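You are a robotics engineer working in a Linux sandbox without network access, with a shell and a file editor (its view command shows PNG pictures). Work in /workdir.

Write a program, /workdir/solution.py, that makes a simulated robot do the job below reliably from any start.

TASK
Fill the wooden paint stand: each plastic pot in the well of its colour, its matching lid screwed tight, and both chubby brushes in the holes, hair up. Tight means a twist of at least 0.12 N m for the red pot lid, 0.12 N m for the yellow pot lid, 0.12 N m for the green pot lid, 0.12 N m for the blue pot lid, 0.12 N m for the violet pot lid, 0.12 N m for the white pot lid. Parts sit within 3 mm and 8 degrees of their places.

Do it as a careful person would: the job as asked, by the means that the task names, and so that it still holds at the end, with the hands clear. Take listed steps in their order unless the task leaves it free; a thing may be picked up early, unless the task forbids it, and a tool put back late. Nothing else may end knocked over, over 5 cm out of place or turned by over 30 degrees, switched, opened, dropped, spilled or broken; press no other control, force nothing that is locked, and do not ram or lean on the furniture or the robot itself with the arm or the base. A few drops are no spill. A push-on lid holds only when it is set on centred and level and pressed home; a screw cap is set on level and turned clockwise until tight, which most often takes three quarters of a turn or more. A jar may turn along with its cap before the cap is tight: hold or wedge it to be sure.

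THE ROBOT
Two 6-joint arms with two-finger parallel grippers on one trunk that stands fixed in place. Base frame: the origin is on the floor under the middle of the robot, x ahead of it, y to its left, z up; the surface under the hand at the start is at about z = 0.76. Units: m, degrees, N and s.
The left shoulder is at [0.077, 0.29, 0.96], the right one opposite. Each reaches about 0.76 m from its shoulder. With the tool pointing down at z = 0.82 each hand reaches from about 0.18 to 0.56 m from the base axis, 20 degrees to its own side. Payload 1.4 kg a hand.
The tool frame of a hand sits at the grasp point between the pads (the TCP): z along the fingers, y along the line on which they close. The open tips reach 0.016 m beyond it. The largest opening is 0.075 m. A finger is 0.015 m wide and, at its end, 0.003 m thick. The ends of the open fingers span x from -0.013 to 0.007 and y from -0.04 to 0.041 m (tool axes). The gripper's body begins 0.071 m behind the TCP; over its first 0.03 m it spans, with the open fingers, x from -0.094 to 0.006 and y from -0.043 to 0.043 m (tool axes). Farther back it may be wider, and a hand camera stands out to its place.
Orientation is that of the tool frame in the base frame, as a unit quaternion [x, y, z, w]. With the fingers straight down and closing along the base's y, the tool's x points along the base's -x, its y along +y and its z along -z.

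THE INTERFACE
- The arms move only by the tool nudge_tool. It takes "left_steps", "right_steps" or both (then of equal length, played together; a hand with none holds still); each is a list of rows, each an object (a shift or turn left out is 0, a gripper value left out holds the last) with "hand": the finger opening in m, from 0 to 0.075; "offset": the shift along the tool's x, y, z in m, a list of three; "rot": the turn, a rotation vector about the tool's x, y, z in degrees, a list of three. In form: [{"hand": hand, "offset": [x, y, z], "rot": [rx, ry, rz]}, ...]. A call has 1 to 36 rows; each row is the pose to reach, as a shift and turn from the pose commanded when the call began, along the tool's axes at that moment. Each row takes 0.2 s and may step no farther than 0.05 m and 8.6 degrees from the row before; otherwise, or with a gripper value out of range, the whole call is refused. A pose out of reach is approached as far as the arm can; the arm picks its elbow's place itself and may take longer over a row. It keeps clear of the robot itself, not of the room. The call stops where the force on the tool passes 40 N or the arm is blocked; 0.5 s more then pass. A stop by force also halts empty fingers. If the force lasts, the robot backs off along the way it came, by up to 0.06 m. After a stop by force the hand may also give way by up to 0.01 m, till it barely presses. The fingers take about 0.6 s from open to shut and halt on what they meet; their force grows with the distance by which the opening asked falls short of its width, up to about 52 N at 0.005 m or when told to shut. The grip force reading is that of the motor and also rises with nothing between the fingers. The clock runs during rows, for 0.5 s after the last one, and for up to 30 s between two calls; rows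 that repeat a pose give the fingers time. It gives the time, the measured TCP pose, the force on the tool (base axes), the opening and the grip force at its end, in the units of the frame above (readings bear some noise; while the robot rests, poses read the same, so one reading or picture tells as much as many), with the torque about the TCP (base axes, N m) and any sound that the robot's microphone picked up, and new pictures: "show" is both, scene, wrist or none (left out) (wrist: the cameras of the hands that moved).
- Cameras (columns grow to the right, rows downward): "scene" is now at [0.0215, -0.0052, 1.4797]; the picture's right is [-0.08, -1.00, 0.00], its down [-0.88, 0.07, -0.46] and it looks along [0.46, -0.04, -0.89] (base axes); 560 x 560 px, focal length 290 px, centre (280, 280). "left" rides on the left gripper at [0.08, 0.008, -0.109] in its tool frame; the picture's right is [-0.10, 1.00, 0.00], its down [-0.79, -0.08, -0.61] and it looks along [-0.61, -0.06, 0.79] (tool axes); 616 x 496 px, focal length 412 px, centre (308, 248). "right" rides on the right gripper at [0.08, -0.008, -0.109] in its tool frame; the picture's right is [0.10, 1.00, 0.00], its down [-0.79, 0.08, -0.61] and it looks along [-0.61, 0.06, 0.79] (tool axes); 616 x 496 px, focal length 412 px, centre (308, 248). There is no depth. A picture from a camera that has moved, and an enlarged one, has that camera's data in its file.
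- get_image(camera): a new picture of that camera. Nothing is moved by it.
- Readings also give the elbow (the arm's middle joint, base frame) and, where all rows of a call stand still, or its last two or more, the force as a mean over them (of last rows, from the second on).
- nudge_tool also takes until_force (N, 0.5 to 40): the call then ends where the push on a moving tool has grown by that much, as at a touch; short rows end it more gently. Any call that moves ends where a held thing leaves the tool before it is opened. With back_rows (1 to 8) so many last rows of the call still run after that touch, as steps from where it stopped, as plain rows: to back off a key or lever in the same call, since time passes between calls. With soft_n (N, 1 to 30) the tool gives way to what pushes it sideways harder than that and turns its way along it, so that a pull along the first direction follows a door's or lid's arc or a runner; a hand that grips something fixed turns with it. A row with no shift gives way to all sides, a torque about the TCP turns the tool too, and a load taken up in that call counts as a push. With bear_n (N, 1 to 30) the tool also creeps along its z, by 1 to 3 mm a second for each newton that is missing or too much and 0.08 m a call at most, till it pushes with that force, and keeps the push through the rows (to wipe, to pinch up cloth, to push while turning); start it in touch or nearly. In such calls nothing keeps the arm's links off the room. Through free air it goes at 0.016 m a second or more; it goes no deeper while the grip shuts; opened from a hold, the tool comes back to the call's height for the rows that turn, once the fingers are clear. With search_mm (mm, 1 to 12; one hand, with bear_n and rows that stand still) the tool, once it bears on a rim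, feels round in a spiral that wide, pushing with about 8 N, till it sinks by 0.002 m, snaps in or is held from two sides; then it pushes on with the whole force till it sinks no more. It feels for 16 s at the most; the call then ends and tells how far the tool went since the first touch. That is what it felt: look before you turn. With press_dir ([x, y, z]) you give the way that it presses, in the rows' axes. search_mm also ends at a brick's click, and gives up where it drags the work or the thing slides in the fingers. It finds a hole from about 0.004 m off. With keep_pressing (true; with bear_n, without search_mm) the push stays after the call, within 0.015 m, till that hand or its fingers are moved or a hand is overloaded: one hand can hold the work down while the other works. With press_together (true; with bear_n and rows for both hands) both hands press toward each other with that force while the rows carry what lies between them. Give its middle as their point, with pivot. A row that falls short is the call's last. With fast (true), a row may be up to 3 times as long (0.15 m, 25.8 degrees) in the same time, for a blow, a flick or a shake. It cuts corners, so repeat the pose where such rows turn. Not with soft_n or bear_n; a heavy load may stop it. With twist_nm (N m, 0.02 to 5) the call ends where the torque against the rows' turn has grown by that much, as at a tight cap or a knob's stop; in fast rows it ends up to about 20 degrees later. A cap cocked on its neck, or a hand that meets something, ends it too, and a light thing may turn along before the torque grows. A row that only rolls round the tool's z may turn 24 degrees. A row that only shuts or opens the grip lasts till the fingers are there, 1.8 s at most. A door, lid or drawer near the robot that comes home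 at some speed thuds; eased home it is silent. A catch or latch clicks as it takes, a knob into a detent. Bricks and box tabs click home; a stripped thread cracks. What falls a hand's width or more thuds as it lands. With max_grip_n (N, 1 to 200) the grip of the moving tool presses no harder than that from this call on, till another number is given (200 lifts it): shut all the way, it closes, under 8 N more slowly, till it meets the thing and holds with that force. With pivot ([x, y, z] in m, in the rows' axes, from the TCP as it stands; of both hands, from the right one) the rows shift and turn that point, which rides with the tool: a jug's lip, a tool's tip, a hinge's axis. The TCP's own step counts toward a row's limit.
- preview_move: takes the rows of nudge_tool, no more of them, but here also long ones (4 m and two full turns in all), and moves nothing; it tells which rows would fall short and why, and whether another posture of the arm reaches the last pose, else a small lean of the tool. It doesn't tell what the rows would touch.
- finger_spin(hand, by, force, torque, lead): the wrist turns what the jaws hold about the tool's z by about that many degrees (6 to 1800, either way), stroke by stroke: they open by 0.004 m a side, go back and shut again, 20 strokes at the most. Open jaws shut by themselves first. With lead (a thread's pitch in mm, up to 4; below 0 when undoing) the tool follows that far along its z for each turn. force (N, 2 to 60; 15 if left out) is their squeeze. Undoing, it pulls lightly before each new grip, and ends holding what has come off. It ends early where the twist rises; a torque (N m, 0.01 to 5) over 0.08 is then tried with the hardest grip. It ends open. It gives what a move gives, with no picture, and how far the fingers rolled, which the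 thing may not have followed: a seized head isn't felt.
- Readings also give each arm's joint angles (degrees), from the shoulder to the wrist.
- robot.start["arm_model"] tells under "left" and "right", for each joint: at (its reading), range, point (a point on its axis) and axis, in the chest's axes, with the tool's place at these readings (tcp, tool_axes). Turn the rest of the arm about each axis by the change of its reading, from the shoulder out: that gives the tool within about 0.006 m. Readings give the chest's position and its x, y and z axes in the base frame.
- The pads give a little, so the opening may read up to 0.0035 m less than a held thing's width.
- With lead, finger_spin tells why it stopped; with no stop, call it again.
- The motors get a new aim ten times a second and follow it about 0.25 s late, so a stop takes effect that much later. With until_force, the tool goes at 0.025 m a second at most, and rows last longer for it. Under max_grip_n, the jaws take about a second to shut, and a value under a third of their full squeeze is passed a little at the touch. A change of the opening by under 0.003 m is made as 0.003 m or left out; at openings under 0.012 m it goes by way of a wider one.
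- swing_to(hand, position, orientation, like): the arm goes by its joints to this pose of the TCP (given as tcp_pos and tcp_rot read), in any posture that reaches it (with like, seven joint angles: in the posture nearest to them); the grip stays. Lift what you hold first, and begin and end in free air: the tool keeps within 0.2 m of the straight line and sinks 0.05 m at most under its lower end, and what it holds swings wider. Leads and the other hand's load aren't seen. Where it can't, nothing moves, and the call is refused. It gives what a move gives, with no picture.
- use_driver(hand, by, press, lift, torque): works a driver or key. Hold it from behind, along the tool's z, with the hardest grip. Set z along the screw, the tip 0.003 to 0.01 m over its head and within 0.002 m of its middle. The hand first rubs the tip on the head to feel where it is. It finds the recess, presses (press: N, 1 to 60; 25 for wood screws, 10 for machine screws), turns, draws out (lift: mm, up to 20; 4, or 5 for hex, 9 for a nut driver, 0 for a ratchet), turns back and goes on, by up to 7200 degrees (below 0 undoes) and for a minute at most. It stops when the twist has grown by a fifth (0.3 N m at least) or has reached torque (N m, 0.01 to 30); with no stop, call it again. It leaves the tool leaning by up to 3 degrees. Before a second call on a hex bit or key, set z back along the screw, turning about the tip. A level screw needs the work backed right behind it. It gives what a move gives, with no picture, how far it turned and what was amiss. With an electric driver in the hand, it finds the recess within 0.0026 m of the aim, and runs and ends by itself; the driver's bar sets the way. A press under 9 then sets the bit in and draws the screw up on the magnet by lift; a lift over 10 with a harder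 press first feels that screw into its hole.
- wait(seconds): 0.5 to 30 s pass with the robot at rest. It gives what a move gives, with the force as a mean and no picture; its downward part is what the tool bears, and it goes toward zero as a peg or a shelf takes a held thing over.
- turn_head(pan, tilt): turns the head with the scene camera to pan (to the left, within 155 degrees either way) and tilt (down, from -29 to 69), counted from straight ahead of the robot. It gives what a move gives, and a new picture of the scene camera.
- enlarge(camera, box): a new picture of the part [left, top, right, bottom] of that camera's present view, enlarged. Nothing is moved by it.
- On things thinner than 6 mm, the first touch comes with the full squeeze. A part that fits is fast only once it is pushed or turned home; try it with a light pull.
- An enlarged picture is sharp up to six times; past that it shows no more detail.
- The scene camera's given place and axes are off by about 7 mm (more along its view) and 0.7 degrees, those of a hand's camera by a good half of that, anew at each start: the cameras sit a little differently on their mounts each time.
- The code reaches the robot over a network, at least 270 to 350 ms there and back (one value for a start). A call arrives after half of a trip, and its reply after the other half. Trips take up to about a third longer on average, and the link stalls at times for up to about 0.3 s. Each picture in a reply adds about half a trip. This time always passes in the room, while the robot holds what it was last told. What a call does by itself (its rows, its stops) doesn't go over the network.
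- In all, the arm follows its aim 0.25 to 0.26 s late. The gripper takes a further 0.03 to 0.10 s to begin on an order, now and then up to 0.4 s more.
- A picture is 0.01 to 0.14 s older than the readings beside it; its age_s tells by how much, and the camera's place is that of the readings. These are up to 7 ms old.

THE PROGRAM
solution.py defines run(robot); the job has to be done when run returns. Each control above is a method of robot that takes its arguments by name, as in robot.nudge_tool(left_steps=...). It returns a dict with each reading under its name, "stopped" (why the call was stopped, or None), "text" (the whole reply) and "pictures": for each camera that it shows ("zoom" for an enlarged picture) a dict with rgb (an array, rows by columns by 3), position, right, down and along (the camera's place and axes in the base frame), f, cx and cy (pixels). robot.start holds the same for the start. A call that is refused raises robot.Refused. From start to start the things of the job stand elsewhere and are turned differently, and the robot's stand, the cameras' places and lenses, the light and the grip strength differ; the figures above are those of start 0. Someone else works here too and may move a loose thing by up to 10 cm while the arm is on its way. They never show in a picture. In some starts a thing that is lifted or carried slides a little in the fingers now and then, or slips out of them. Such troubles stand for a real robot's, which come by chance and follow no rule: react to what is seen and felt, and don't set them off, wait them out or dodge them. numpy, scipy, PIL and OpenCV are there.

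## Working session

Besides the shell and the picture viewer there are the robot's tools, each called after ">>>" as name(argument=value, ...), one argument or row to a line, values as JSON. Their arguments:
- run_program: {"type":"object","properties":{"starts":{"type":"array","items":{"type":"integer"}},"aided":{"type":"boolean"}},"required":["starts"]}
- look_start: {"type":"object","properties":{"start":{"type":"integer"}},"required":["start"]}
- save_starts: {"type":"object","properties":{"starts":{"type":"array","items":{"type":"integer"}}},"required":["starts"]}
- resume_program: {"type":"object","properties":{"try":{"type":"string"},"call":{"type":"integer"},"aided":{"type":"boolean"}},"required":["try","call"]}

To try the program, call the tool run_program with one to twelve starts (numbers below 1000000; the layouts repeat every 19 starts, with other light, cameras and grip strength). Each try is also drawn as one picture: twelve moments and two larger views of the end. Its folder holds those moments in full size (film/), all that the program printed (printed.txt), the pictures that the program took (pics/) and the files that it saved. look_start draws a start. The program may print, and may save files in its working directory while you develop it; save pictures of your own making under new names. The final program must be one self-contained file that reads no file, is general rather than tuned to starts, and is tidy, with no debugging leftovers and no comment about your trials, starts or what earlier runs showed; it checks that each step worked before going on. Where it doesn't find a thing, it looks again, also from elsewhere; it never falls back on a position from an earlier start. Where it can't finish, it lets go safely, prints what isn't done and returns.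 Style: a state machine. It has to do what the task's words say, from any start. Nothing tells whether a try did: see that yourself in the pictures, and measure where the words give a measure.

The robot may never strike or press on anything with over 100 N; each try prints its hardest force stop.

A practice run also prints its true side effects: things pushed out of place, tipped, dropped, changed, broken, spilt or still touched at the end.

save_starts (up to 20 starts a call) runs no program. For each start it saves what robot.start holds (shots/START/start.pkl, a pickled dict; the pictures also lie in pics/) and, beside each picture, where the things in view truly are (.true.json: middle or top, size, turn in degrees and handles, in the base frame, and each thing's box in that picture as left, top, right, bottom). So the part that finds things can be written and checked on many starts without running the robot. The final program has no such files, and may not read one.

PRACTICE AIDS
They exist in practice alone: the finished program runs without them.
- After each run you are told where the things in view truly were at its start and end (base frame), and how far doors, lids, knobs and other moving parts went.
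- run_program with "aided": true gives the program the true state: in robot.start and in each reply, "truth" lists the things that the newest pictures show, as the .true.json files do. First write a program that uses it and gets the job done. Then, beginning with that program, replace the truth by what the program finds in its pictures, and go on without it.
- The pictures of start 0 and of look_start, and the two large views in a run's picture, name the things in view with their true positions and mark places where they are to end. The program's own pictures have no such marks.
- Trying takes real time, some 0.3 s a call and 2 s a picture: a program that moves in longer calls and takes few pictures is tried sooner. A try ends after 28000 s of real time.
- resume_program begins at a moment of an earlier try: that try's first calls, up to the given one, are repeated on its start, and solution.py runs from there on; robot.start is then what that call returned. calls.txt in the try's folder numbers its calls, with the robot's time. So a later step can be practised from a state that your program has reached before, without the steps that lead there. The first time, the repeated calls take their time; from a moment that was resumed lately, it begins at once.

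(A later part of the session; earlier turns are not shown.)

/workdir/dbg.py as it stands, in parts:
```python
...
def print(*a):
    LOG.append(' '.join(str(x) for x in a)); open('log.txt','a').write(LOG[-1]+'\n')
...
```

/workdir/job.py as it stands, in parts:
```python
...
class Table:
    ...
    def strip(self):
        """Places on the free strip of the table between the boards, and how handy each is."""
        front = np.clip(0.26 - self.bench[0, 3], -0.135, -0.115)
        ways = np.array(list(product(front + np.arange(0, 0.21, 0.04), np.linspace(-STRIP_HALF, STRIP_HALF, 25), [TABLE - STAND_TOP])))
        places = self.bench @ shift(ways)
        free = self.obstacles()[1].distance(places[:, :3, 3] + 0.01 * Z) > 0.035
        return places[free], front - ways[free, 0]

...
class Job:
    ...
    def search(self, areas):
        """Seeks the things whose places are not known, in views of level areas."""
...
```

```bash
cd /workdir; cat hand.py dbg.py
```

```text
from plan import *

# ---------------------------------------------------------------- arms

STROKE_STEP, HELD_BACK, LINK_RADIUS = 6.0, 0.014, 0.06
WRIST_FROM_TOOL = np.array([-0.044, 0, -0.24])
ARM_STIFFNESS, WRIST_STIFFNESS = 300, 9


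class Trouble(Exception):
    """A step did not work."""


def camera_pose(picture):
    axes = np.array([picture['right'], picture['down'], picture['along']]).T
    return pose(Rotation.from_matrix(axes).as_matrix(), picture['position'])


class Arm:
    """One arm, moved in true poses of its tool."""

    def __init__(self, robot, side, readings):
        self.robot, self.side, self.readings = robot, side, readings
        self.sign = 1 if side == 'left' else -1
        self.command = self.read
        self.model = ArmModel([0.06, 0.3 * self.sign, 0.96], inv(self.read) @ camera_pose(robot.start['pictures'][side]))
        self.rest = joint_angles(pose(DOWN, [0.27, 0, 0.04])) + np.radians([72 * self.sign, 0, 0, 0, 0, 0])
        self.lag = np.zeros(6)
        self.other = self.load = self.grip = None

    @property
    def read(self):
        return pose(Rotation.from_quat(self.readings[self.side + '_tcp_rot']).as_matrix(), self.readings[self.side + '_tcp_pos'])

    @property
    def joints(self):
        return self.model.joints_read(self.read)

    @property
    def tool(self):
        return self.model.true(self.joints)

    @property
    def aim(self):
        return self.model.true(self.model.joints_read(self.command))

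    @property
    def camera(self):
        return self.tool @ self.model.mount

    @property
    def opening(self):
        return self.readings[self.side + '_grip_width']

    @property
    def torque(self):
        return np.dot(self.readings[self.side + '_moment'], self.read[:3, 2])

    @property
    def load_pose(self):
        return self.tool @ self.grip

    @property
    def load_upright(self):
        return angle(self.load_pose[:3, 2], Z) < 8

    def outline(self):
        """Points on the hand and its load, in the tool frame."""
        load = [apply(self.grip, self.load.outline())] if self.load else []
        return np.vstack([hand_outline(self.opening), *load])

    def bones(self, joints):
        """Shoulder, elbow, wrist and the root of the hand for joint readings."""
        elbow, wrist, tool = links(joints)
        return self.model.root[:3, 3] + np.stack([0 * elbow, elbow, wrist, apply(tool, WRIST_FROM_TOOL + 0.04 * Z)], -2)

    def parts(self):
        """Corners of the convex parts of the hand and the arm."""
        bones, ball = self.bones(self.joints), 0.048 * directions([0, 60, 120, 180], 60)
        return [apply(self.tool, part) for part in hand_parts(self.opening)] + [np.r_[a + ball, b + ball] for a, b in zip(bones, bones[1:])]

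    def room(self, tools, obstacles, floor=TABLE, enough=0.02):
        """For each tool pose, how far the hand and its load stay from some obstacles, and the links from the other arm."""
        bones = self.bones(self.model.joints(tools))
        points = np.linspace(bones[:, :-1], bones[:, 1:], 10)
        apart = np.min([Solid(part).distance(points) for part in self.other.parts()], (0, 1, 3)) - LINK_RADIUS
        return np.minimum(clearance(tools, self.outline(), obstacles, floor, enough), apart)

    def nudge(self, rows):
        """After a stop, or a row out of reach, the robot counts from where the tool has got to."""
        reply = self.robot.nudge_tool(**{self.side + '_steps': rows})
        self.readings.update(reply)
        if reply['stopped'] or 'out of reach' in reply['text']:
            self.command = self.read
            raise Trouble(f"the {self.side} arm {reply['stopped'] or 'fell short'}")

    def go(self, path):
        """Goes through true poses, a row for each."""
        aims = [self.command]
        for aim in self.model.read(np.clip(self.model.joints(path), JOINT_LOW, JOINT_HIGH)):
            aims.extend(line(aims[-1], aim, 0.04))
        for first in range(1, len(aims), 24):
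            part = np.array(aims[first:first + 24])
            ways, self.command = untwist(inv(self.command) @ part), part[-1]
            self.nudge([{'offset': way[:3].tolist(), 'rot': np.degrees(way[3:]).tolist()} for way in ways])

    def move(self, goal, step=0.015):
        self.go(line(self.aim, goal, step))

    def glide(self, goal, stage=0.01):
        """Goes straight to a pose in short stages, aiming off by as much as the joints have been lagging."""
        way = line(self.tool, goal, stage / 2)
        for part in np.array_split(way, (len(way) + 1) // 2):
            lag = self.model.joints_read(self.command) - self.joints
            self.lag = 0.7 * lag + 0.3 * self.lag
            self.go(self.model.true(self.model.joints(part) + self.lag))
            due = self.model.true(self.model.joints_read(self.command) - self.lag)
            if norm((self.tool - due)[:3, 3]) > HELD_BACK:
                raise Trouble(f'something holds the {self.side} hand back')

    def press(self, depth):
        """Aims lower by a depth, slowly; the soft joints turn that into about 0.3 N a millimetre."""
        self.move(shift(-depth * Z) @ self.aim, 0.0025)

    def bear(self, aim, forces):
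        """Aims off from a pose by as much as the arm and the wrist give way when the load bears with each of some forces."""
        wrist = apply(aim, WRIST_FROM_TOOL)
        bends = turn(np.cross(self.load_pose[:3, 3] - wrist, forces) / WRIST_STIFFNESS)
        self.go(pose(bends, wrist + forces / ARM_STIFFNESS) @ shift(-wrist) @ aim)

    def way_to(self, goal, obstacles, must=False):
        """The lowest way to a pose that clears the obstacles; else None or, if it must be, the best one."""
        outline, start = self.outline(), self.aim

        def gaps(poses):
            return self.room(np.r_[poses, shift(-0.008 * Z) @ poses], obstacles).reshape(2, -1).min(0)

        def reached(poses):
            return np.clip(self.model.joints(poses), JOINT_LOW, JOINT_HIGH)

        def way(height):
            def raised(T):
                return shift(np.maximum(0, height - apply(T, outline)[..., 2].min(-1))[..., None] * Z) @ T

            a, b = reached(raised(start)), reached(raised(goal))
            across = self.model.true(np.linspace(a, b, int(np.degrees(np.abs(b - a).max()) / 4) + 2))
            return self.model.true(reached(np.vstack([line(start, raised(start), 0.02), raised(across),
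                                                      line(raised(goal), goal, 0.02)])))

        ends = gaps(np.array([start, goal]))
        wanted = min(0.012, ends.min() - 0.001)
        short = norm(goal[:3, 3] - start[:3, 3]) < 0.08
        tried = []
        for height in [TABLE] * int(short) + [0.825, 0.86, 0.9, 0.94, 0.98]:
            path = way(height)
            tried.append((gaps(path).min(), path))
            if tried[-1][0] >= wanted:
                break
        gap, path = max(tried, key=lambda entry: entry[0])
        return path if must or gap > min(0, ends[0], max(ends[1], -0.002)) - 0.004 else None

    def travel(self, path):
        if path is None:
            raise Trouble(f'the {self.side} arm finds no free way')
        self.go(path)
        miss = untwist(inv(self.command) @ self.read)
        if norm(miss[:3]) > 0.03 or norm(miss[3:]) > 0.12:
            self.command = self.read
            raise Trouble(f'the {self.side} arm has not arrived')

    def stroke(self, place, grasp, obstacles):
        """The longest run of clockwise spins of a place through which the hand can keep a grasp."""
        spins = spin(-np.arange(0, 720, STROKE_STEP))
        tools = place @ spins @ grasp
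        barred = (self.model.margin(tools) < 5) | (clearance(tools, hand_outline(0.053), obstacles) < 0.004)
        runs = np.split(spins, np.flatnonzero(barred))
        return max((run[1:] for run in runs), key=len)

    def way_to_rest(self, obstacles, must=False):
        return [] if np.abs(self.joints - self.rest).max() < 0.1 else self.way_to(self.model.true(self.rest), obstacles, must)

    def park(self, obstacles):
        path = self.way_to_rest(obstacles, True)
        if len(path):
            self.travel(path)

    def settle(self):
        self.readings.update(self.robot.wait(seconds=0.5))

    def set_opening(self, opening):
        self.nudge([{'hand': opening}] * 2)

    def fits(self, thing):
        return 0.72 * 2 * thing.radius - 0.001 < self.opening < 2 * thing.radius + 0.002

    def check_grip(self, thing):
        if not self.fits(thing):
            raise Trouble(f'the {self.side} hand, {1000 * self.opening:.0f} mm open, does not hold the {thing}')

    def shut_on(self, thing):
        """Grips a thing, which the pads centre and square up between them."""
        self.set_opening(0)
        self.check_grip(thing)
        seen = inv(self.tool) @ thing.pose
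        self.load, self.grip = thing, along(seen[:3, 2] * [1, 0, 1], seen[:3, 3] * [1, 0, 1])

    def release(self):
        """Opens the hand and draws it back."""
        thing, self.load = self.load, None
        thing.pose = self.load_pose
        self.withdraw(thing.opening)

    def withdraw(self, opening):
        self.set_opening(opening)
        self.move(self.aim @ shift(-APPROACH * Z), 0.01)
from job import *
# ---- development harness (never part of the final program)
import pickle,time,os,glob,traceback
np.set_printoptions(precision=1,suppress=True,linewidth=170)
RESUME=PRE=None; FORCE=24
import builtins
LOG=[]
def print(*a):
    LOG.append(' '.join(str(x) for x in a)); open('log.txt','a').write(LOG[-1]+'\n')
class Proxy:
    def __init__(s,robot,n=0): s.r=robot; s.n=n; s.start=robot.start; s.Refused=robot.Refused; s.truth={}; s.note(robot.start)
    def note(s,r):
        for t in r.get('truth',[]) or []:
            s.truth[t['name']+(str(t['centre']) if 'chubby' in t['name'] else '')]=dict(t,n=s.n)
    def __getattr__(s,k):
        f=getattr(s.r,k)
        def call(**kw):
            s.n+=1; r=f(**kw); s.note(r); s.last=r
            odd=[l for l in r['text'].split('\n') if l.strip() and not l.startswith(('time:','left_','right_','chest','head pan','left joints allow','right joints allow'))]
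            odd=[l for l in odd if not l.startswith('stops so far')]
            if odd and k not in('enlarge','get_image','turn_head'): print('  #%d SAYS'%s.n,k,' | '.join(odd)[:400])
            return r
        return call
def truth_of(P,th,kind=None):
    kind=kind or th.kind; name={'pot':'%s paint pot','jar':'%s paint pot','lid':'%s pot lid','brush':'%s paintbrush'}[kind]%th.colour
    c=[t for k,t in P.truth.items() if t['name']==name and t['n']>=P.n-1]
    return min(c,key=lambda t:norm(np.array(t['centre'])-th.pose[:3,3])) if c else None
def cmp(J,th):
    t=truth_of(J.robot,th)
    return 'm%.2f '%JOB[1]+('' if t is None else 'err %s tilt %.0f/%d'%((th.pose[:3,3]-t['centre']-J.off)*1e3,angle(th.pose[:3,2],Z),t['tilt']))
def wrap(name,after):
    f=getattr(Job,name)
    def g(J,*a,**k):
        r=f(J,*a,**k); after(J,r,*a); return r
    g.__name__=name; setattr(Job,name,g)
def gd(arm):
    g=arm.grip; return 'grip %s lean %.0f/%.1f w %.1f'%(g[:3,3]*1e3,np.degrees(np.arctan2(g[0,2],-g[2,2])),np.degrees(g[1,2]),arm.opening*1e3)
wrap('find_resting',lambda J,r,views,th:print('  #%d rest'%J.robot.n,th,len(views),'' if r else 'WEAK',th.pose[:3,3]*1e3,cmp(J,th)))
wrap('find_held',lambda J,r,views,h,l:print('  #%d held'%J.robot.n,h.side,h.load,len(views),'' if r else 'WEAK','moved',(inv(h.tool)@h.load.pose-h.grip)[:3,3]*1e3,'%.1f deg'%angle(h.load.pose[:3,2],h.load_pose[:3,2]),cmp(J,h.load)))
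wrap('take',lambda J,r,arm,th,*a:print('  #%d take'%J.robot.n,arm.side,th,r and gd(arm)))
wrap('anchor',lambda J,r,v:print('  #%d anchor FAILED'%J.robot.n) if r is None else print('  #%d anchor'%J.robot.n,(apply(r,J.table.stand[:3,3])-J.table.stand[:3,3])*1e3,np.degrees(untwist(r)[3:])))
wrap('insert',lambda J,r,arm,goal,d,n:print('  #%d INSERT'%J.robot.n,arm.side,arm.load,r,(arm.load_pose-goal)[:3,3]*1e3,'tilt %.1f'%angle(arm.load_pose[:3,2],Z),gd(arm),'lands',PECKS.pop('n',0),'beside',n*1e3))
PECKS=Counter()

wrap('set_down',lambda J,r,arm,goal:print('  #%d down'%J.robot.n,arm.side,goal[:3,3]*1e3))
_view=Camera.view
def view(c,*a,**k):
    v=_view(c,*a,**k); v.n=c.robot.n
    VIEWS[v.n]=(v.camera.copy(),v.focal,v.centre,cv2.imencode('.png',(v.open*255).astype(np.uint8))[1],cv2.imencode('.jpg',(v.rgb[...,::-1]*255).round().clip(0,255).astype(np.uint8),[1,97,cv2.IMWRITE_JPEG_SAMPLING_FACTOR,cv2.IMWRITE_JPEG_SAMPLING_FACTOR_444])[1],[])
    return v
Camera.view=view
_fit=fit
def fit(views,looks,guess,*a,**k):
    r=_fit(views,looks,guess,*a,**k)
    for v in views:
        if hasattr(v,'n'): VIEWS[v.n][5].append((getattr(looks,'of','stand'),r[0],r[1]))
    return r
CASES=[]
def log_case(name):
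    f=globals()[name]
    def g(views,thing,*a):
        r=f(views,thing,*a); t=thing.pose is not None and truth_of(JOB[0].robot,thing)
        CASES.append((name,[v.n for v in views],[v.camera for v in views],(thing.kind,thing.colour,thing.pose),a,r,t and (np.array(t['centre'])+JOB[0].off,t['tilt']))); JOB[1]=r[1]; return r
    globals()[name]=g
JOB=[None,0]; log_case('find_again'); log_case('find_near')
_looks_of=looks_of
def looks_of(th):
    l=_looks_of(th); l.of=(th.kind,th.colour); return l
VIEWS={}
def snapshot(J,state):
    r=J.robot
    def pid(o):
        return 'robot' if o is r else None
    with open('state_%04d_%s.pkl'%(r.n,state.__name__),'wb') as f:
        arms=[{k:v for k,v in vars(a).items() if k not in('robot','model','load','readings','other')}|{'errors':a.model.errors,'mount':a.model.nominal_mount,'load':J.table.things().index(a.load) if a.load and a.load in J.table.things() else None} for a in J.arms]
        T=J.table; th=T.things() if T else []
        pickle.dump(dict(state=state.__name__,n=r.n,arms=arms,off=J.off,readings={k:v for k,v in J.arms[0].readings.items() if k not in('pictures','truth')},
          firsts={k:c.first for k,c in J.cameras.items()},gains={k:c.gains for k,c in J.cameras.items()},widths=J.widths,head=J.head,task=J.task if not isinstance(J.task,Thing) else th.index(J.task),
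          table=T and dict(bench=T.bench,stand=T.stand,things=[(t.kind,t.colour,t.pose) for t in th]),
          cal=[a.side for a in J.calibrated],done=[th.index(t) for t in J.done],covered=J.covered,tight=J.tight),f)
def restore(robot,file):
    D=pickle.load(open(file,'rb')); P=Proxy(robot,D['n']); P.start=dict(D['readings'],pictures=D['firsts'])
    J=Job(P); T=J.table=Table(D['table']['bench']); T.stand=D['table']['stand']; th=[Thing(*t) for t in D['table']['things']]
    T.paints={c:[t for t in th if t.colour==c] for c in WELLS}; T.brushes=[t for t in th if t.kind=='brush']
    for a,d in zip(J.arms,D['arms']):
        a.model.errors,a.model.nominal_mount=d.pop('errors'),d.pop('mount'); l=d.pop('load'); vars(a).update(d); a.load=None if l is None else th[l]
    J.off,J.head,J.covered,J.tight=D['off'],D['head'],D['covered'],D['tight']; J.task=th[D['task']] if isinstance(D['task'],int) else D['task']
    [T.note(b,b.pose) for b in T.brushes if not any(a.load is b for a in J.arms)]
    J.widths=D.get('widths',{'pot':[.0345],'lid':[.0356]})
    for k,g in D.get('gains',{}).items(): J.cameras[k].gains=g
    J.calibrated={a for a in J.arms if a.side in D['cal']}; J.done={th[i]:.6 if th[i].kind=='jar' else .45 for i in D['done']}
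    return J,getattr(J,D['state'])
def run(robot):
    if RESUME: J,state=restore(robot,glob.glob(RESUME)[0])
    else: J=Job(Proxy(robot)); J.off=np.zeros(3); state=J.set_up
    JOB[0]=J
    JOB[0]=J; t0=time.time(); names=('set_up survey calibrate choose stage_pot set_lid screw_lid tighten_lid seat_jar plant_brush recover put_aside seek inspect_jar inspect_brush').split()
    for name in names:
        if not hasattr(Job,name): continue
        def make(f,name):
            def g(J):
                if name!='choose': snapshot(J,g); print('#%d %s %s t=%.0f real=%.0f'%(J.robot.n,name,J.task or '',J.arms[0].readings['time'],time.time()-t0))
                r=f(J)
                if name=='set_up':
                    t=J.robot.truth.get('paint stand'); s=J.table.stand[:3,3]
                    J.off=s-np.r_[t['centre'][:2] if t else (round((s[0]-.365)/.05)*.05+.365,round(s[1]/.05)*.05),.788]; print('  stand',s*1e3,'off',J.off*1e3)
                if name=='survey': print('  lost',[str(t) for t in J.table.things() if t.pose is None])
                if STOP and STOP(J,name): return None
                return r
            g.__name__=name; return g
        setattr(Job,name,make(getattr(Job,name),name))
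    try: J.run(getattr(J,(PRE and PRE(J) or state).__name__))
    except Exception: print(traceback.format_exc())
    finally:
        pickle.dump(VIEWS,open('views.pkl','wb')); pickle.dump(CASES,open('cases.pkl','wb'))
        print('glides',len(GL),np.percentile(GL or [0],[50,90,99,100])*1e3); print('END #%d t=%.0f real=%.0f done %d troubles %d'%(J.robot.n,J.arms[0].readings['time'],time.time()-t0,len(J.done),sum(J.troubles.values())))
        builtins.print('\n'.join([l[:110] if 'Traceback' not in l else l[-500:] for l in LOG if l.startswith(('only','trouble','Traceback','END'))][-6:]))
STOP=None

_find_home=find_home
def find_home(views,th,home):
    p,m=_find_home(views,th,home); print('  INSPECT',th,'%.2f'%m,(p-home)[:3,3]*1e3,'tilt %.1f'%angle(p[:3,2],Z)); return p,m
_wring=Job.wring
def wring(J,arm,helper):
    tw=[]; helper.check_grip=lambda th:(tw.append(helper.torque),Arm.check_grip(helper,th))[1]
    try: r=_wring(J,arm,helper)
    finally: del helper.check_grip
    print('  twists',r,len(tw),' '.join('%d'%(100*abs(t-tw[0])) for t in tw[-14:])); return r
Job.wring=wring
# fault injection: DROPS = {kind: probability per travel}, at most MAXDROPS in a run
DROPS={}; MAXDROPS=[3]; EARLY=True; DICE=[]
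_travel=Arm.travel
def travel(arm,path):
    J=JOB[0]
    if not DICE: DICE.append(np.random.default_rng(int(abs(J.robot.start['left_tcp_pos'][0])*1e4+abs(J.robot.start['right_tcp_pos'][1])*1e7)))
    low=arm.load and Thing(arm.load.kind,None,arm.load_pose).bottom()<.84 and not arm.other.load
    if path is not None and arm.load and MAXDROPS[0]>0 and (low or not EARLY) and DICE[0].random()<DROPS.get(arm.load.kind,0):
        MAXDROPS[0]-=1; k=DICE[0].integers(1,4 if EARLY else len(path)+1); arm.go(path[:k])
        print('  #%d DROP'%J.robot.n,arm.load,'at',arm.load_pose[:3,3]*1e3,'axis',arm.load_pose[:3,2])
        arm.set_opening(arm.opening+.012); arm.settle(); arm.set_opening(0); arm.command=arm.read
        J.troubles[J.task]+=0; raise Trouble('injected drop')
    return _travel(arm,path)
Arm.travel=travel
def brush_first(J,k=0):
    J.task=J.table.brushes[k]; J.survey(); return J.plant_brush

_release=Arm.release
def release(arm):
    th=arm.load; _release(arm)
    if th.kind in('brush','jar') and th.pose[0,3]>JOB[0].table.stand[0,3]-.07 and th.pose[2,3]<.86 and JOB[0].robot.truth:
        P=JOB[0].robot; P.get_image(camera=arm.side); t=truth_of(P,th)
        if t: print('  SEATED',th,'off',min([(t['centre']+JOB[0].off-h[:3,3])*1e3 for h in JOB[0].table.homes(th)],key=norm),'tilt',t['tilt'])
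Arm.release=release

_nudge=Arm.nudge
def nudge(arm,rows,**o):
    r=_nudge(arm,rows); F=np.array(arm.readings[arm.side+'_force'])
    if norm(F)>FORCE: print('  #%d FORCE'%arm.robot.n,arm.side,F,'q',np.degrees(arm.joints),'at',arm.tool[:3,3]*1e3)
    d=untwist(inv(arm.command)@arm.read)
    if norm(d[:3])>(.04 if arm.load else .016) or norm(d[3:])>.1: print('  #%d LAG'%arm.robot.n,arm.side,'cmd',arm.command[:3,3]*1e3,'read',arm.read[:3,3]*1e3,'deg',np.degrees(d[3:]),'q',np.degrees(arm.joints))
    return r
Arm.nudge=nudge

wrap('meet',lambda J,r,g,*a:print('  #%d met at'%J.robot.n,(g.load_pose[:3,3]-J.table.bench[:3,3]*[1,0,0])*1e3,'axis',g.load_pose[:3,2]))

_glide=Arm.glide
def glide(arm,goal,stage=.01):
    errs=[]; go=arm.go
    def go2(path):
        go(path); errs.append((arm.tool-arm.model.true(arm.model.joints_read(arm.command)-arm.lag))[:3,3])
    arm.go=go2
    try: _glide(arm,goal,stage)
    finally:
        del arm.go; PECKS.update('n'); e=max(errs,key=norm,default=0*Z); GL.append(norm(e))
        if norm(e)>.008: print('  #%d GLIDE'%arm.robot.n,arm.side,'worst',e*1e3,'of',norm(np.array(errs))*1e3)
Arm.glide=glide; GL=[]

MISS={}; MAXMISS=[4]
_insert=Job.insert
def insert(J,arm,goal,d,beside):
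    if DICE and MAXMISS[0]>0 and DICE[0].random()<MISS.get(arm.load.kind,0):
        MAXMISS[0]-=1; a=DICE[0].random()*6.28; beside=DICE[0].uniform(.004,.006)*np.array([np.cos(a),np.sin(a)]); print('  MISS',beside*1e3)
    return _insert(J,arm,goal,d,beside)
Job.insert=insert
```

```bash
cd /workdir; mkdir -p old/v9; cp geo.py plan.py hand.py see.py job.py dbg.py old/v9/; grep -H "INSERT.* lid True" runs/04[4-9]*/log.txt runs/05*/log.txt | python3 -c "
import sys,re
for l in sys.stdin:
    m=re.search(r'True \[(.*?)\]',l); v=[float(x) for x in m.group(1).split()]
    if v[2]>0.2: print(l.strip()[:200])
"
```

```text
runs/048_start12/log.txt:  #355 INSERT right green lid True [1.7 0.7 2.5] tilt 0.6 grip [-0.6 -0.1 12.3] lean -2/-0.8 w 35.6 beside [0. 0.]
runs/048_start13/log.txt:  #1431 INSERT right white lid True [-0.6 -0.9  0.3] tilt 0.2 grip [ 1.4 -0.1 11.8] lean -3/0.3 w 35.7 beside [0. 0.]
runs/051_start117/log.txt:  #1050 INSERT right blue lid True [-2.   1.8  2.9] tilt 1.5 grip [-1.3  0.  10.8] lean 9/2.1 w 35.9 lands 1 beside [2. 0.]
runs/051_start118/log.txt:  #529 INSERT right violet lid True [-3.   3.2  2.7] tilt 0.6 grip [-0.3  0.7 12.7] lean -2/0.1 w 35.5 lands 6 beside [-4.4 -1.1]
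```

```bash
cd /workdir; cat geo.py plan.py
```

```text
from collections import Counter
from copy import copy
from itertools import combinations, product

import cv2
import numpy as np
from numpy.lib.stride_tricks import sliding_window_view
from scipy.ndimage import maximum_filter
from scipy.optimize import least_squares
from scipy.spatial import ConvexHull
from scipy.spatial.transform import Rotation

# ---------------------------------------------------------------- geometry

X, Y, Z = np.eye(3)
DOWN = np.diag([-1.0, 1.0, -1.0])


def norm(v):
    return np.linalg.norm(v, axis=-1)


def unit(v):
    return v / np.maximum(norm(v), 1e-12)[..., None]


def angle(a, b):
    return np.degrees(np.arccos(np.clip((unit(a) * unit(b)).sum(-1), -1, 1)))


def ramp(x, zero, one):
    return np.clip((x - zero) / (one - zero), 0, 1)


def turn(vector):
    """Rotation matrix, or a stack of them, for a rotation vector."""
    vector = np.asarray(vector, float)
    return Rotation.from_rotvec(vector.reshape(-1, 3)).as_matrix().reshape(vector.shape + (3,))


def pose(rotation=np.eye(3), position=(0, 0, 0)):
    rotation, position = np.asarray(rotation), np.asarray(position)
    T = np.zeros(np.broadcast_shapes(rotation.shape[:-2], position.shape[:-1]) + (4, 4))
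    T[..., :3, :3], T[..., :3, 3], T[..., 3, 3] = rotation, position, 1
    return T


def shift(position):
    return pose(position=position)


def spin(degrees, axis=Z):
    return pose(turn(np.radians(degrees)[..., None] * axis))


def inv(T):
    return np.linalg.inv(T)


def apply(T, points):
    """Points moved by a pose, or by each of a stack of poses."""
    points = np.asarray(points)
    moved = np.atleast_2d(points) @ np.swapaxes(T[..., :3, :3], -1, -2) + T[..., None, :3, 3]
    return moved if points.ndim > 1 else moved[..., 0, :]


def twist(x):
    """Pose for a shift and a rotation vector."""
    return pose(turn(x[..., 3:6]), x[..., :3])


def untwist(T):
    return np.concatenate([T[..., :3, 3], Rotation.from_matrix(T[..., :3, :3]).as_rotvec()], -1)


def along(axis, position):
    """A pose at a position whose z is the given axis."""
    axis = unit(np.asarray(axis, float))
    y = unit(np.cross(axis, np.where(np.abs(axis[..., :1]) < 0.9, X, Y)))
    return pose(np.stack([np.cross(y, axis), y, axis], -1), position)


def aligned(T, goal):
    """The goal, spun about its z so as to differ least from T."""
    R = goal[:3, :3].T @ T[:3, :3]
    return goal @ spin(np.degrees(np.arctan2(R[1, 0] - R[0, 1], R[0, 0] + R[1, 1])))


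def line(A, B, step):
    """Poses on the straight way from A to B, at most a step apart."""
    way = untwist(inv(A) @ B)
    count = int(max(norm(way[:3]) / step, np.degrees(norm(way[3:])) / min(7, 500 * step))) + 1
    return A @ twist(np.linspace(0, 1, count + 1)[1:, None] * way)


def box(low, high):
    return np.array(list(product(*zip(low, high))))


def circle(radius, height=0.0, count=48):
    a = np.arange(count) * 2 * np.pi / count
    return np.stack([radius * np.cos(a), radius * np.sin(a), height + 0 * a], -1)


def directions(tilts, step):
    """Axes at these tilts from upright, about a step in degrees apart."""
    return np.vstack([circle(np.sin(tilt), np.cos(tilt), max(1, round(360 / step * np.sin(tilt)))) for tilt in np.radians(tilts)])


# ---------------------------------------------------------------- arm model

SHOULDER_OUT, UPPER_ARM, FOREARM, WRIST = 0.02, 0.264, 0.2523, 0.0739
FOREARM_BEND = np.radians(13.76)
WRIST_TO_TCP = np.array([0.044, 0, 0.1664])
JOINT_LOW = np.radians([-130, -80, 28, -87, -81, -117])
JOINT_HIGH = np.radians([130, 115, 170, 87, 81, 117])


def links(q):
    """Elbow, wrist and tool for joint angles, seen from the arm's root."""
    yaw = turn(q[..., :1] * Z)
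    pitches = np.cumsum(q[..., 1:4], -1) - [0, FOREARM_BEND, 0]
    upper, fore, hand = (yaw @ turn(pitches[..., i, None] * Y) for i in range(3))
    elbow = SHOULDER_OUT * yaw[..., 0] + UPPER_ARM * upper[..., 2]
    wrist = elbow + FOREARM * fore[..., 2]
    tool = hand @ turn(q[..., 4:5] * X) @ turn(q[..., 5:] * Z)
    return elbow, wrist, pose(tool, wrist + WRIST * hand[..., 2] + tool @ WRIST_TO_TCP)


def joint_angles(T):
    """Joint angles for a tool pose seen from the arm's root; the elbow is up, and stretches no farther than it may."""
    centre = T[..., :3, 3] - T[..., :3, :3] @ WRIST_TO_TCP
    yaw = np.arctan2(centre[..., 1], centre[..., 0])
    R = turn(-yaw[..., None] * Z) @ T[..., :3, :3]
    pitch = np.arctan2(R[..., 0, 2], R[..., 2, 2]) % (2 * np.pi)
    side = -np.arcsin(np.clip(R[..., 1, 2], -1, 1))
    roll = np.arctan2(R[..., 1, 0], R[..., 1, 1])
    out = norm(centre[..., :2]) - SHOULDER_OUT - WRIST * np.sin(pitch)
    up = centre[..., 2] - WRIST * np.cos(pitch)
    bend = np.arccos(np.clip((out**2 + up**2 - UPPER_ARM**2 - FOREARM**2) / (2 * UPPER_ARM * FOREARM), -1, 1))
    bend = np.maximum(bend, JOINT_LOW[2] - FOREARM_BEND)
    lift = np.arctan2(out, up) - np.arctan2(FOREARM * np.sin(bend), UPPER_ARM + FOREARM * np.cos(bend))
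    elbow = bend + FOREARM_BEND
    return np.stack([yaw, lift, elbow, pitch - lift - elbow, side, roll], -1)


class ArmModel:
    """Where the tool truly is for a reading: root, joint, sag and camera-mount errors, learnt from pictures."""

    MEAN = np.r_[np.zeros(12), np.radians([0.03, 0.05, 0.4, 0.4]), np.zeros(6)]
    SPREAD = np.r_[[0.01] * 3, np.radians([1, 1, 1, 0.7, 1.2, 1.5, 2.5, 2.5, 2.5]),
                   np.radians([0.05, 0.15, 0.3, 0.4]), [0.004] * 3, np.radians([0.35] * 3)]

    def __init__(self, root, mount):
        self.root, self.nominal_mount = shift(root), mount
        self.errors = self.MEAN

    @property
    def mount(self):
        return self.nominal_mount @ twist(self.errors[16:])

    def bend(self, q):
        """How far the joints truly stand from their readings."""
        elbow, wrist, tool = links(q)
        hand = apply(tool, [-0.04, 0, -0.11])
        radial = turn(q[..., :1] * Z)[..., 0]
        e, w, h = ((p * radial).sum(-1) for p in (elbow, wrist, hand))
        sideways = -np.cross(radial, hand)[..., 2] * np.cos(q[..., 1:4].sum(-1))
        load = [0 * e, 11 * e + 13 * w + 11 * h, 13 * (w - e) + 11 * (h - e), 11 * (h - w), 7 * sideways, 0 * e]
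        return self.errors[6:12] + np.stack(load, -1) * np.r_[0, self.errors[12:16], 0]

    def joints_read(self, read):
        return joint_angles(inv(self.root) @ read)

    def read(self, q):
        return self.root @ links(q)[2]

    def true(self, q):
        return self.root @ twist(self.errors[:6]) @ links(q + self.bend(q))[2]

    def joints(self, true):
        """The joint readings at which the tool has this true pose."""
        q = joint_angles(inv(self.root @ twist(self.errors[:6])) @ true)
        return q - self.bend(q - self.errors[6:12])

    def margin(self, true):
        """Degrees to the nearest joint limit, leaving the sag aside."""
        q = joint_angles(inv(self.root @ twist(self.errors[:6])) @ true) - self.errors[6:12]
        return np.degrees(np.minimum(q - JOINT_LOW, JOINT_HIGH - q).min(-1))

    def learn(self, q, cameras):
        """Fits the errors to true camera poses at joint readings; gives the worst miss in metres."""
        weight = 1 / np.r_[[0.0006] * 3, np.radians([0.12] * 3)]

        def misses(errors):
            self.errors = errors
            return untwist(self.nominal_mount @ inv(cameras) @ self.true(q) @ self.mount @ inv(self.nominal_mount))

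        def misfit(errors):
            return np.r_[(misses(errors) * weight).ravel(), (errors - self.MEAN) / self.SPREAD]

        best = least_squares(misfit, self.errors, x_scale=self.SPREAD, loss='soft_l1', f_scale=3, max_nfev=10).x
        return norm(misses(best)[:, :3]).max()
from geo import *

# ---------------------------------------------------------------- the things, in the frame that the stand sets

TABLE, BOARD, ON_RESTS, STAND_TOP = 0.76, 0.768, 0.784, 0.788
STAND_HALF = np.array([0.075, 0.125])
WELLS = {'red': (0.045, 0.087), 'green': (0.045, 0.022), 'violet': (0.045, -0.043),
         'yellow': (-0.026, 0.087), 'blue': (-0.026, 0.022), 'white': (-0.026, -0.043)}
HOLES = [(0.04, -0.1), (-0.03, -0.1)]
WELL_DEPTH, HOLE_DEPTH = 0.013, 0.022

# Radius and ends along the axis, which points to the mouth, the lid's top or the hair. A jar is a pot with its lid.
SIZES = {'pot': (0.018, -0.019, 0.019), 'lid': (0.0185, -0.006, 0.006),
         'jar': (0.0185, -0.019, 0.021), 'brush': (0.006, -0.078, 0.078)}
FERRULE = 0.041


class Thing:
    def __init__(self, kind, colour, place):
        self.kind, self.colour, self.pose = kind, colour, place

    def __str__(self):
        return f'{self.colour} {self.kind}'

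    @property
    def radius(self):
        return SIZES[self.kind][0]

    @property
    def opening(self):
        """How wide the fingers open for it."""
        return 2 * self.radius + 0.016

    @property
    def mark(self):
        """The point by which it is spotted."""
        return apply(self.pose, FERRULE * Z * (self.kind == 'brush'))

    def outline(self):
        """Points on its surface, in its own frame."""
        radius, low, high = SIZES[self.kind]
        return np.vstack([circle(radius, z, 8) for z in np.linspace(low, high, int((high - low) / 0.015) + 2)])

    def spots(self):
        """A few points all over it, that a view of it should show."""
        spine = np.linspace(*SIZES[self.kind][1:], 8)[1:-1, None] * Z
        return apply(self.pose, spine) + self.radius * directions([0, 90, 180], 90)

    def bottom(self):
        return apply(self.pose, self.outline())[:, 2].min()

    def distance(self, points):
        radius, low, high = SIZES[self.kind]
        p = apply(inv(self.pose), points)
        return np.maximum(norm(p[..., :2]) - radius, np.abs(p[..., 2] - (low + high) / 2) - (high - low) / 2)

    def overlaps(self, other):
        return any(a.distance(apply(b.pose, 0.6 * b.outline())).min() < 0 for a, b in ((self, other), (other, self)))


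class Solid:
    """A convex obstacle given by its corners."""

    def __init__(self, corners):
        self.corners = corners
        self.planes = np.unique(ConvexHull(corners).equations.round(6), axis=0)

    def distance(self, points):
        return (points @ self.planes[:, :3].T + self.planes[:, 3]).max(-1)


def hand_parts(opening):
    """Corners of the convex parts of a hand in its tool frame, the fingers first."""
    def section(side, z, back, thickness):
        return [(x, side * (opening / 2 + y), z) for x in (back, 0.006) for y in (0, thickness)]

    levels = [(0.016, -0.006, 0.003), (-0.02, -0.041, 0.009), (-0.071, -0.097, 0.028)]
    fingers = [np.array(section(side, *a) + section(side, *b)) for a, b in zip(levels, levels[1:]) for side in (1, -1)]
    return fingers + [box((-0.097, -0.045, -0.105), (0.008, 0.045, -0.071)),
                      box((-0.08, -0.036, -0.21), (-0.008, 0.036, -0.105)),
                      box((0.008, -0.014, -0.125), (0.07, 0.014, -0.1)),
                      box((0.07, -0.022, -0.136), (0.104, 0.022, -0.1))]


def filled(corners, step):
    """Points on and in a convex part."""
    return np.vstack([np.linspace(a, b, int(norm(a - b) / step) + 2) for a, b in combinations(corners, 2)])


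def hand_outline(opening):
    """Points on and in a hand, in its tool frame."""
    points = np.vstack([filled(part, 0.014) for part in hand_parts(opening)])
    corners = np.vstack(hand_parts(opening))
    return np.vstack([corners, points[np.unique(np.round(points / 0.014), axis=0, return_index=True)[1]]])


def clearance(tools, outline, obstacles, floor=TABLE, enough=0.02):
    """For each tool pose, how far the outline stays from the floor and the obstacles."""
    gap = np.minimum((tools[:, 2, :3] @ outline.T).min(1) + tools[:, 2, 3] - floor, enough)
    free = np.flatnonzero(gap > 0)
    points = apply(tools[free], outline).reshape(-1, 3)
    owner = np.repeat(free, len(outline))
    hulls = [o.corners if isinstance(o, Solid) else apply(o.pose, o.outline()) for o in obstacles]
    low = points[:, 2] < max([hull[:, 2].max() for hull in hulls], default=0) + enough
    points, owner = points[low], owner[low]
    for obstacle, hull in zip(obstacles, hulls):
        near = ((points > hull.min(0) - enough) & (points < hull.max(0) + enough)).all(1)
        np.minimum.at(gap, owner[near], obstacle.distance(points[near]))
    return gap


# ---------------------------------------------------------------- grasps

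APPROACH, HOVER = 0.06, 0.045
SPINS = spin(np.arange(0, 360, 10.0))


def make_grasps(kind, places):
    """Tool poses in a thing's frame, up to a spin about its axis, and their merits.

    They lean every way from the axis, at places given as (height on the axis, distance ahead of the TCP, merit).
    """
    tools, merits = [], []
    palm = [Solid(part) for part in hand_parts(0)[4:]]
    outline = Thing(kind, None, None).outline()
    for lean, (height, ahead, merit) in product(np.arange(-180, 180, 7.5), places):
        tool = pose(DOWN, height * Z) @ spin(lean, Y) @ shift(-ahead * Z)
        if min(part.distance(apply(inv(tool), outline)).min() for part in palm) > 0.008:
            tools.append(tool)
            merits.append(merit - 0.3 * abs(np.sin(np.radians(lean))) * (kind != 'brush'))
    return np.array(tools), np.array(merits)


GRASPS = {
    'pot': make_grasps('pot', [(-0.008, 0.008, -0.1), (-0.002, 0.008, 0)]),
    'lid': make_grasps('lid', [(h, 0.01, -30 * abs(h - 0.002)) for h in (-0.002, 0, 0.002, 0.004)]),
    'jar': make_grasps('jar', [(-0.008, 0.008, -0.1), (0.015, 0.009, 0)]),
    'brush': make_grasps('brush', [(h, a, -20 * abs(a - 0.006) - 5 * abs(h))
                                   for h in (-0.04, -0.02, 0, 0.042) for a in (0.006, 0.012)]),
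}


def rate(model, tools, opening, obstacles, floor):
    """Merit of working at each tool pose: room at the joints and around the hand; -inf where there is none."""
    shape, tools = tools.shape[:-2], tools.reshape(-1, 4, 4)
    merits = np.full(len(tools), -np.inf)
    keep = np.flatnonzero(model.margin(tools) > 2)
    back = tools[keep] @ shift(-APPROACH * Z)
    margin = np.min([model.margin(T) for T in (tools[keep], back, shift(HOVER * Z) @ tools[keep])], 0)
    keep, back, margin = keep[margin > 2], back[margin > 2], margin[margin > 2]
    outline = hand_outline(opening)
    gap = clearance(tools[keep], outline, [], floor)
    keep, back, margin = keep[gap > 0], back[gap > 0], margin[gap > 0]
    tips = outline[:, 2] > 0.008
    gap = np.min([clearance(T, outline[~tips], obstacles, floor) for T in (tools[keep], back)], 0)
    tip_gap = clearance(tools[keep], outline[tips], obstacles, floor - 0.002)
    merit = ramp(margin, 0, 12) + ramp(gap, 0, 0.008) + 0.5 * ramp(tip_gap, 0, 0.004)
    merits[keep] = np.where((gap > 0.002) & (tip_gap > 0.001), merit, -np.inf)
    return merits.reshape(shape)
```

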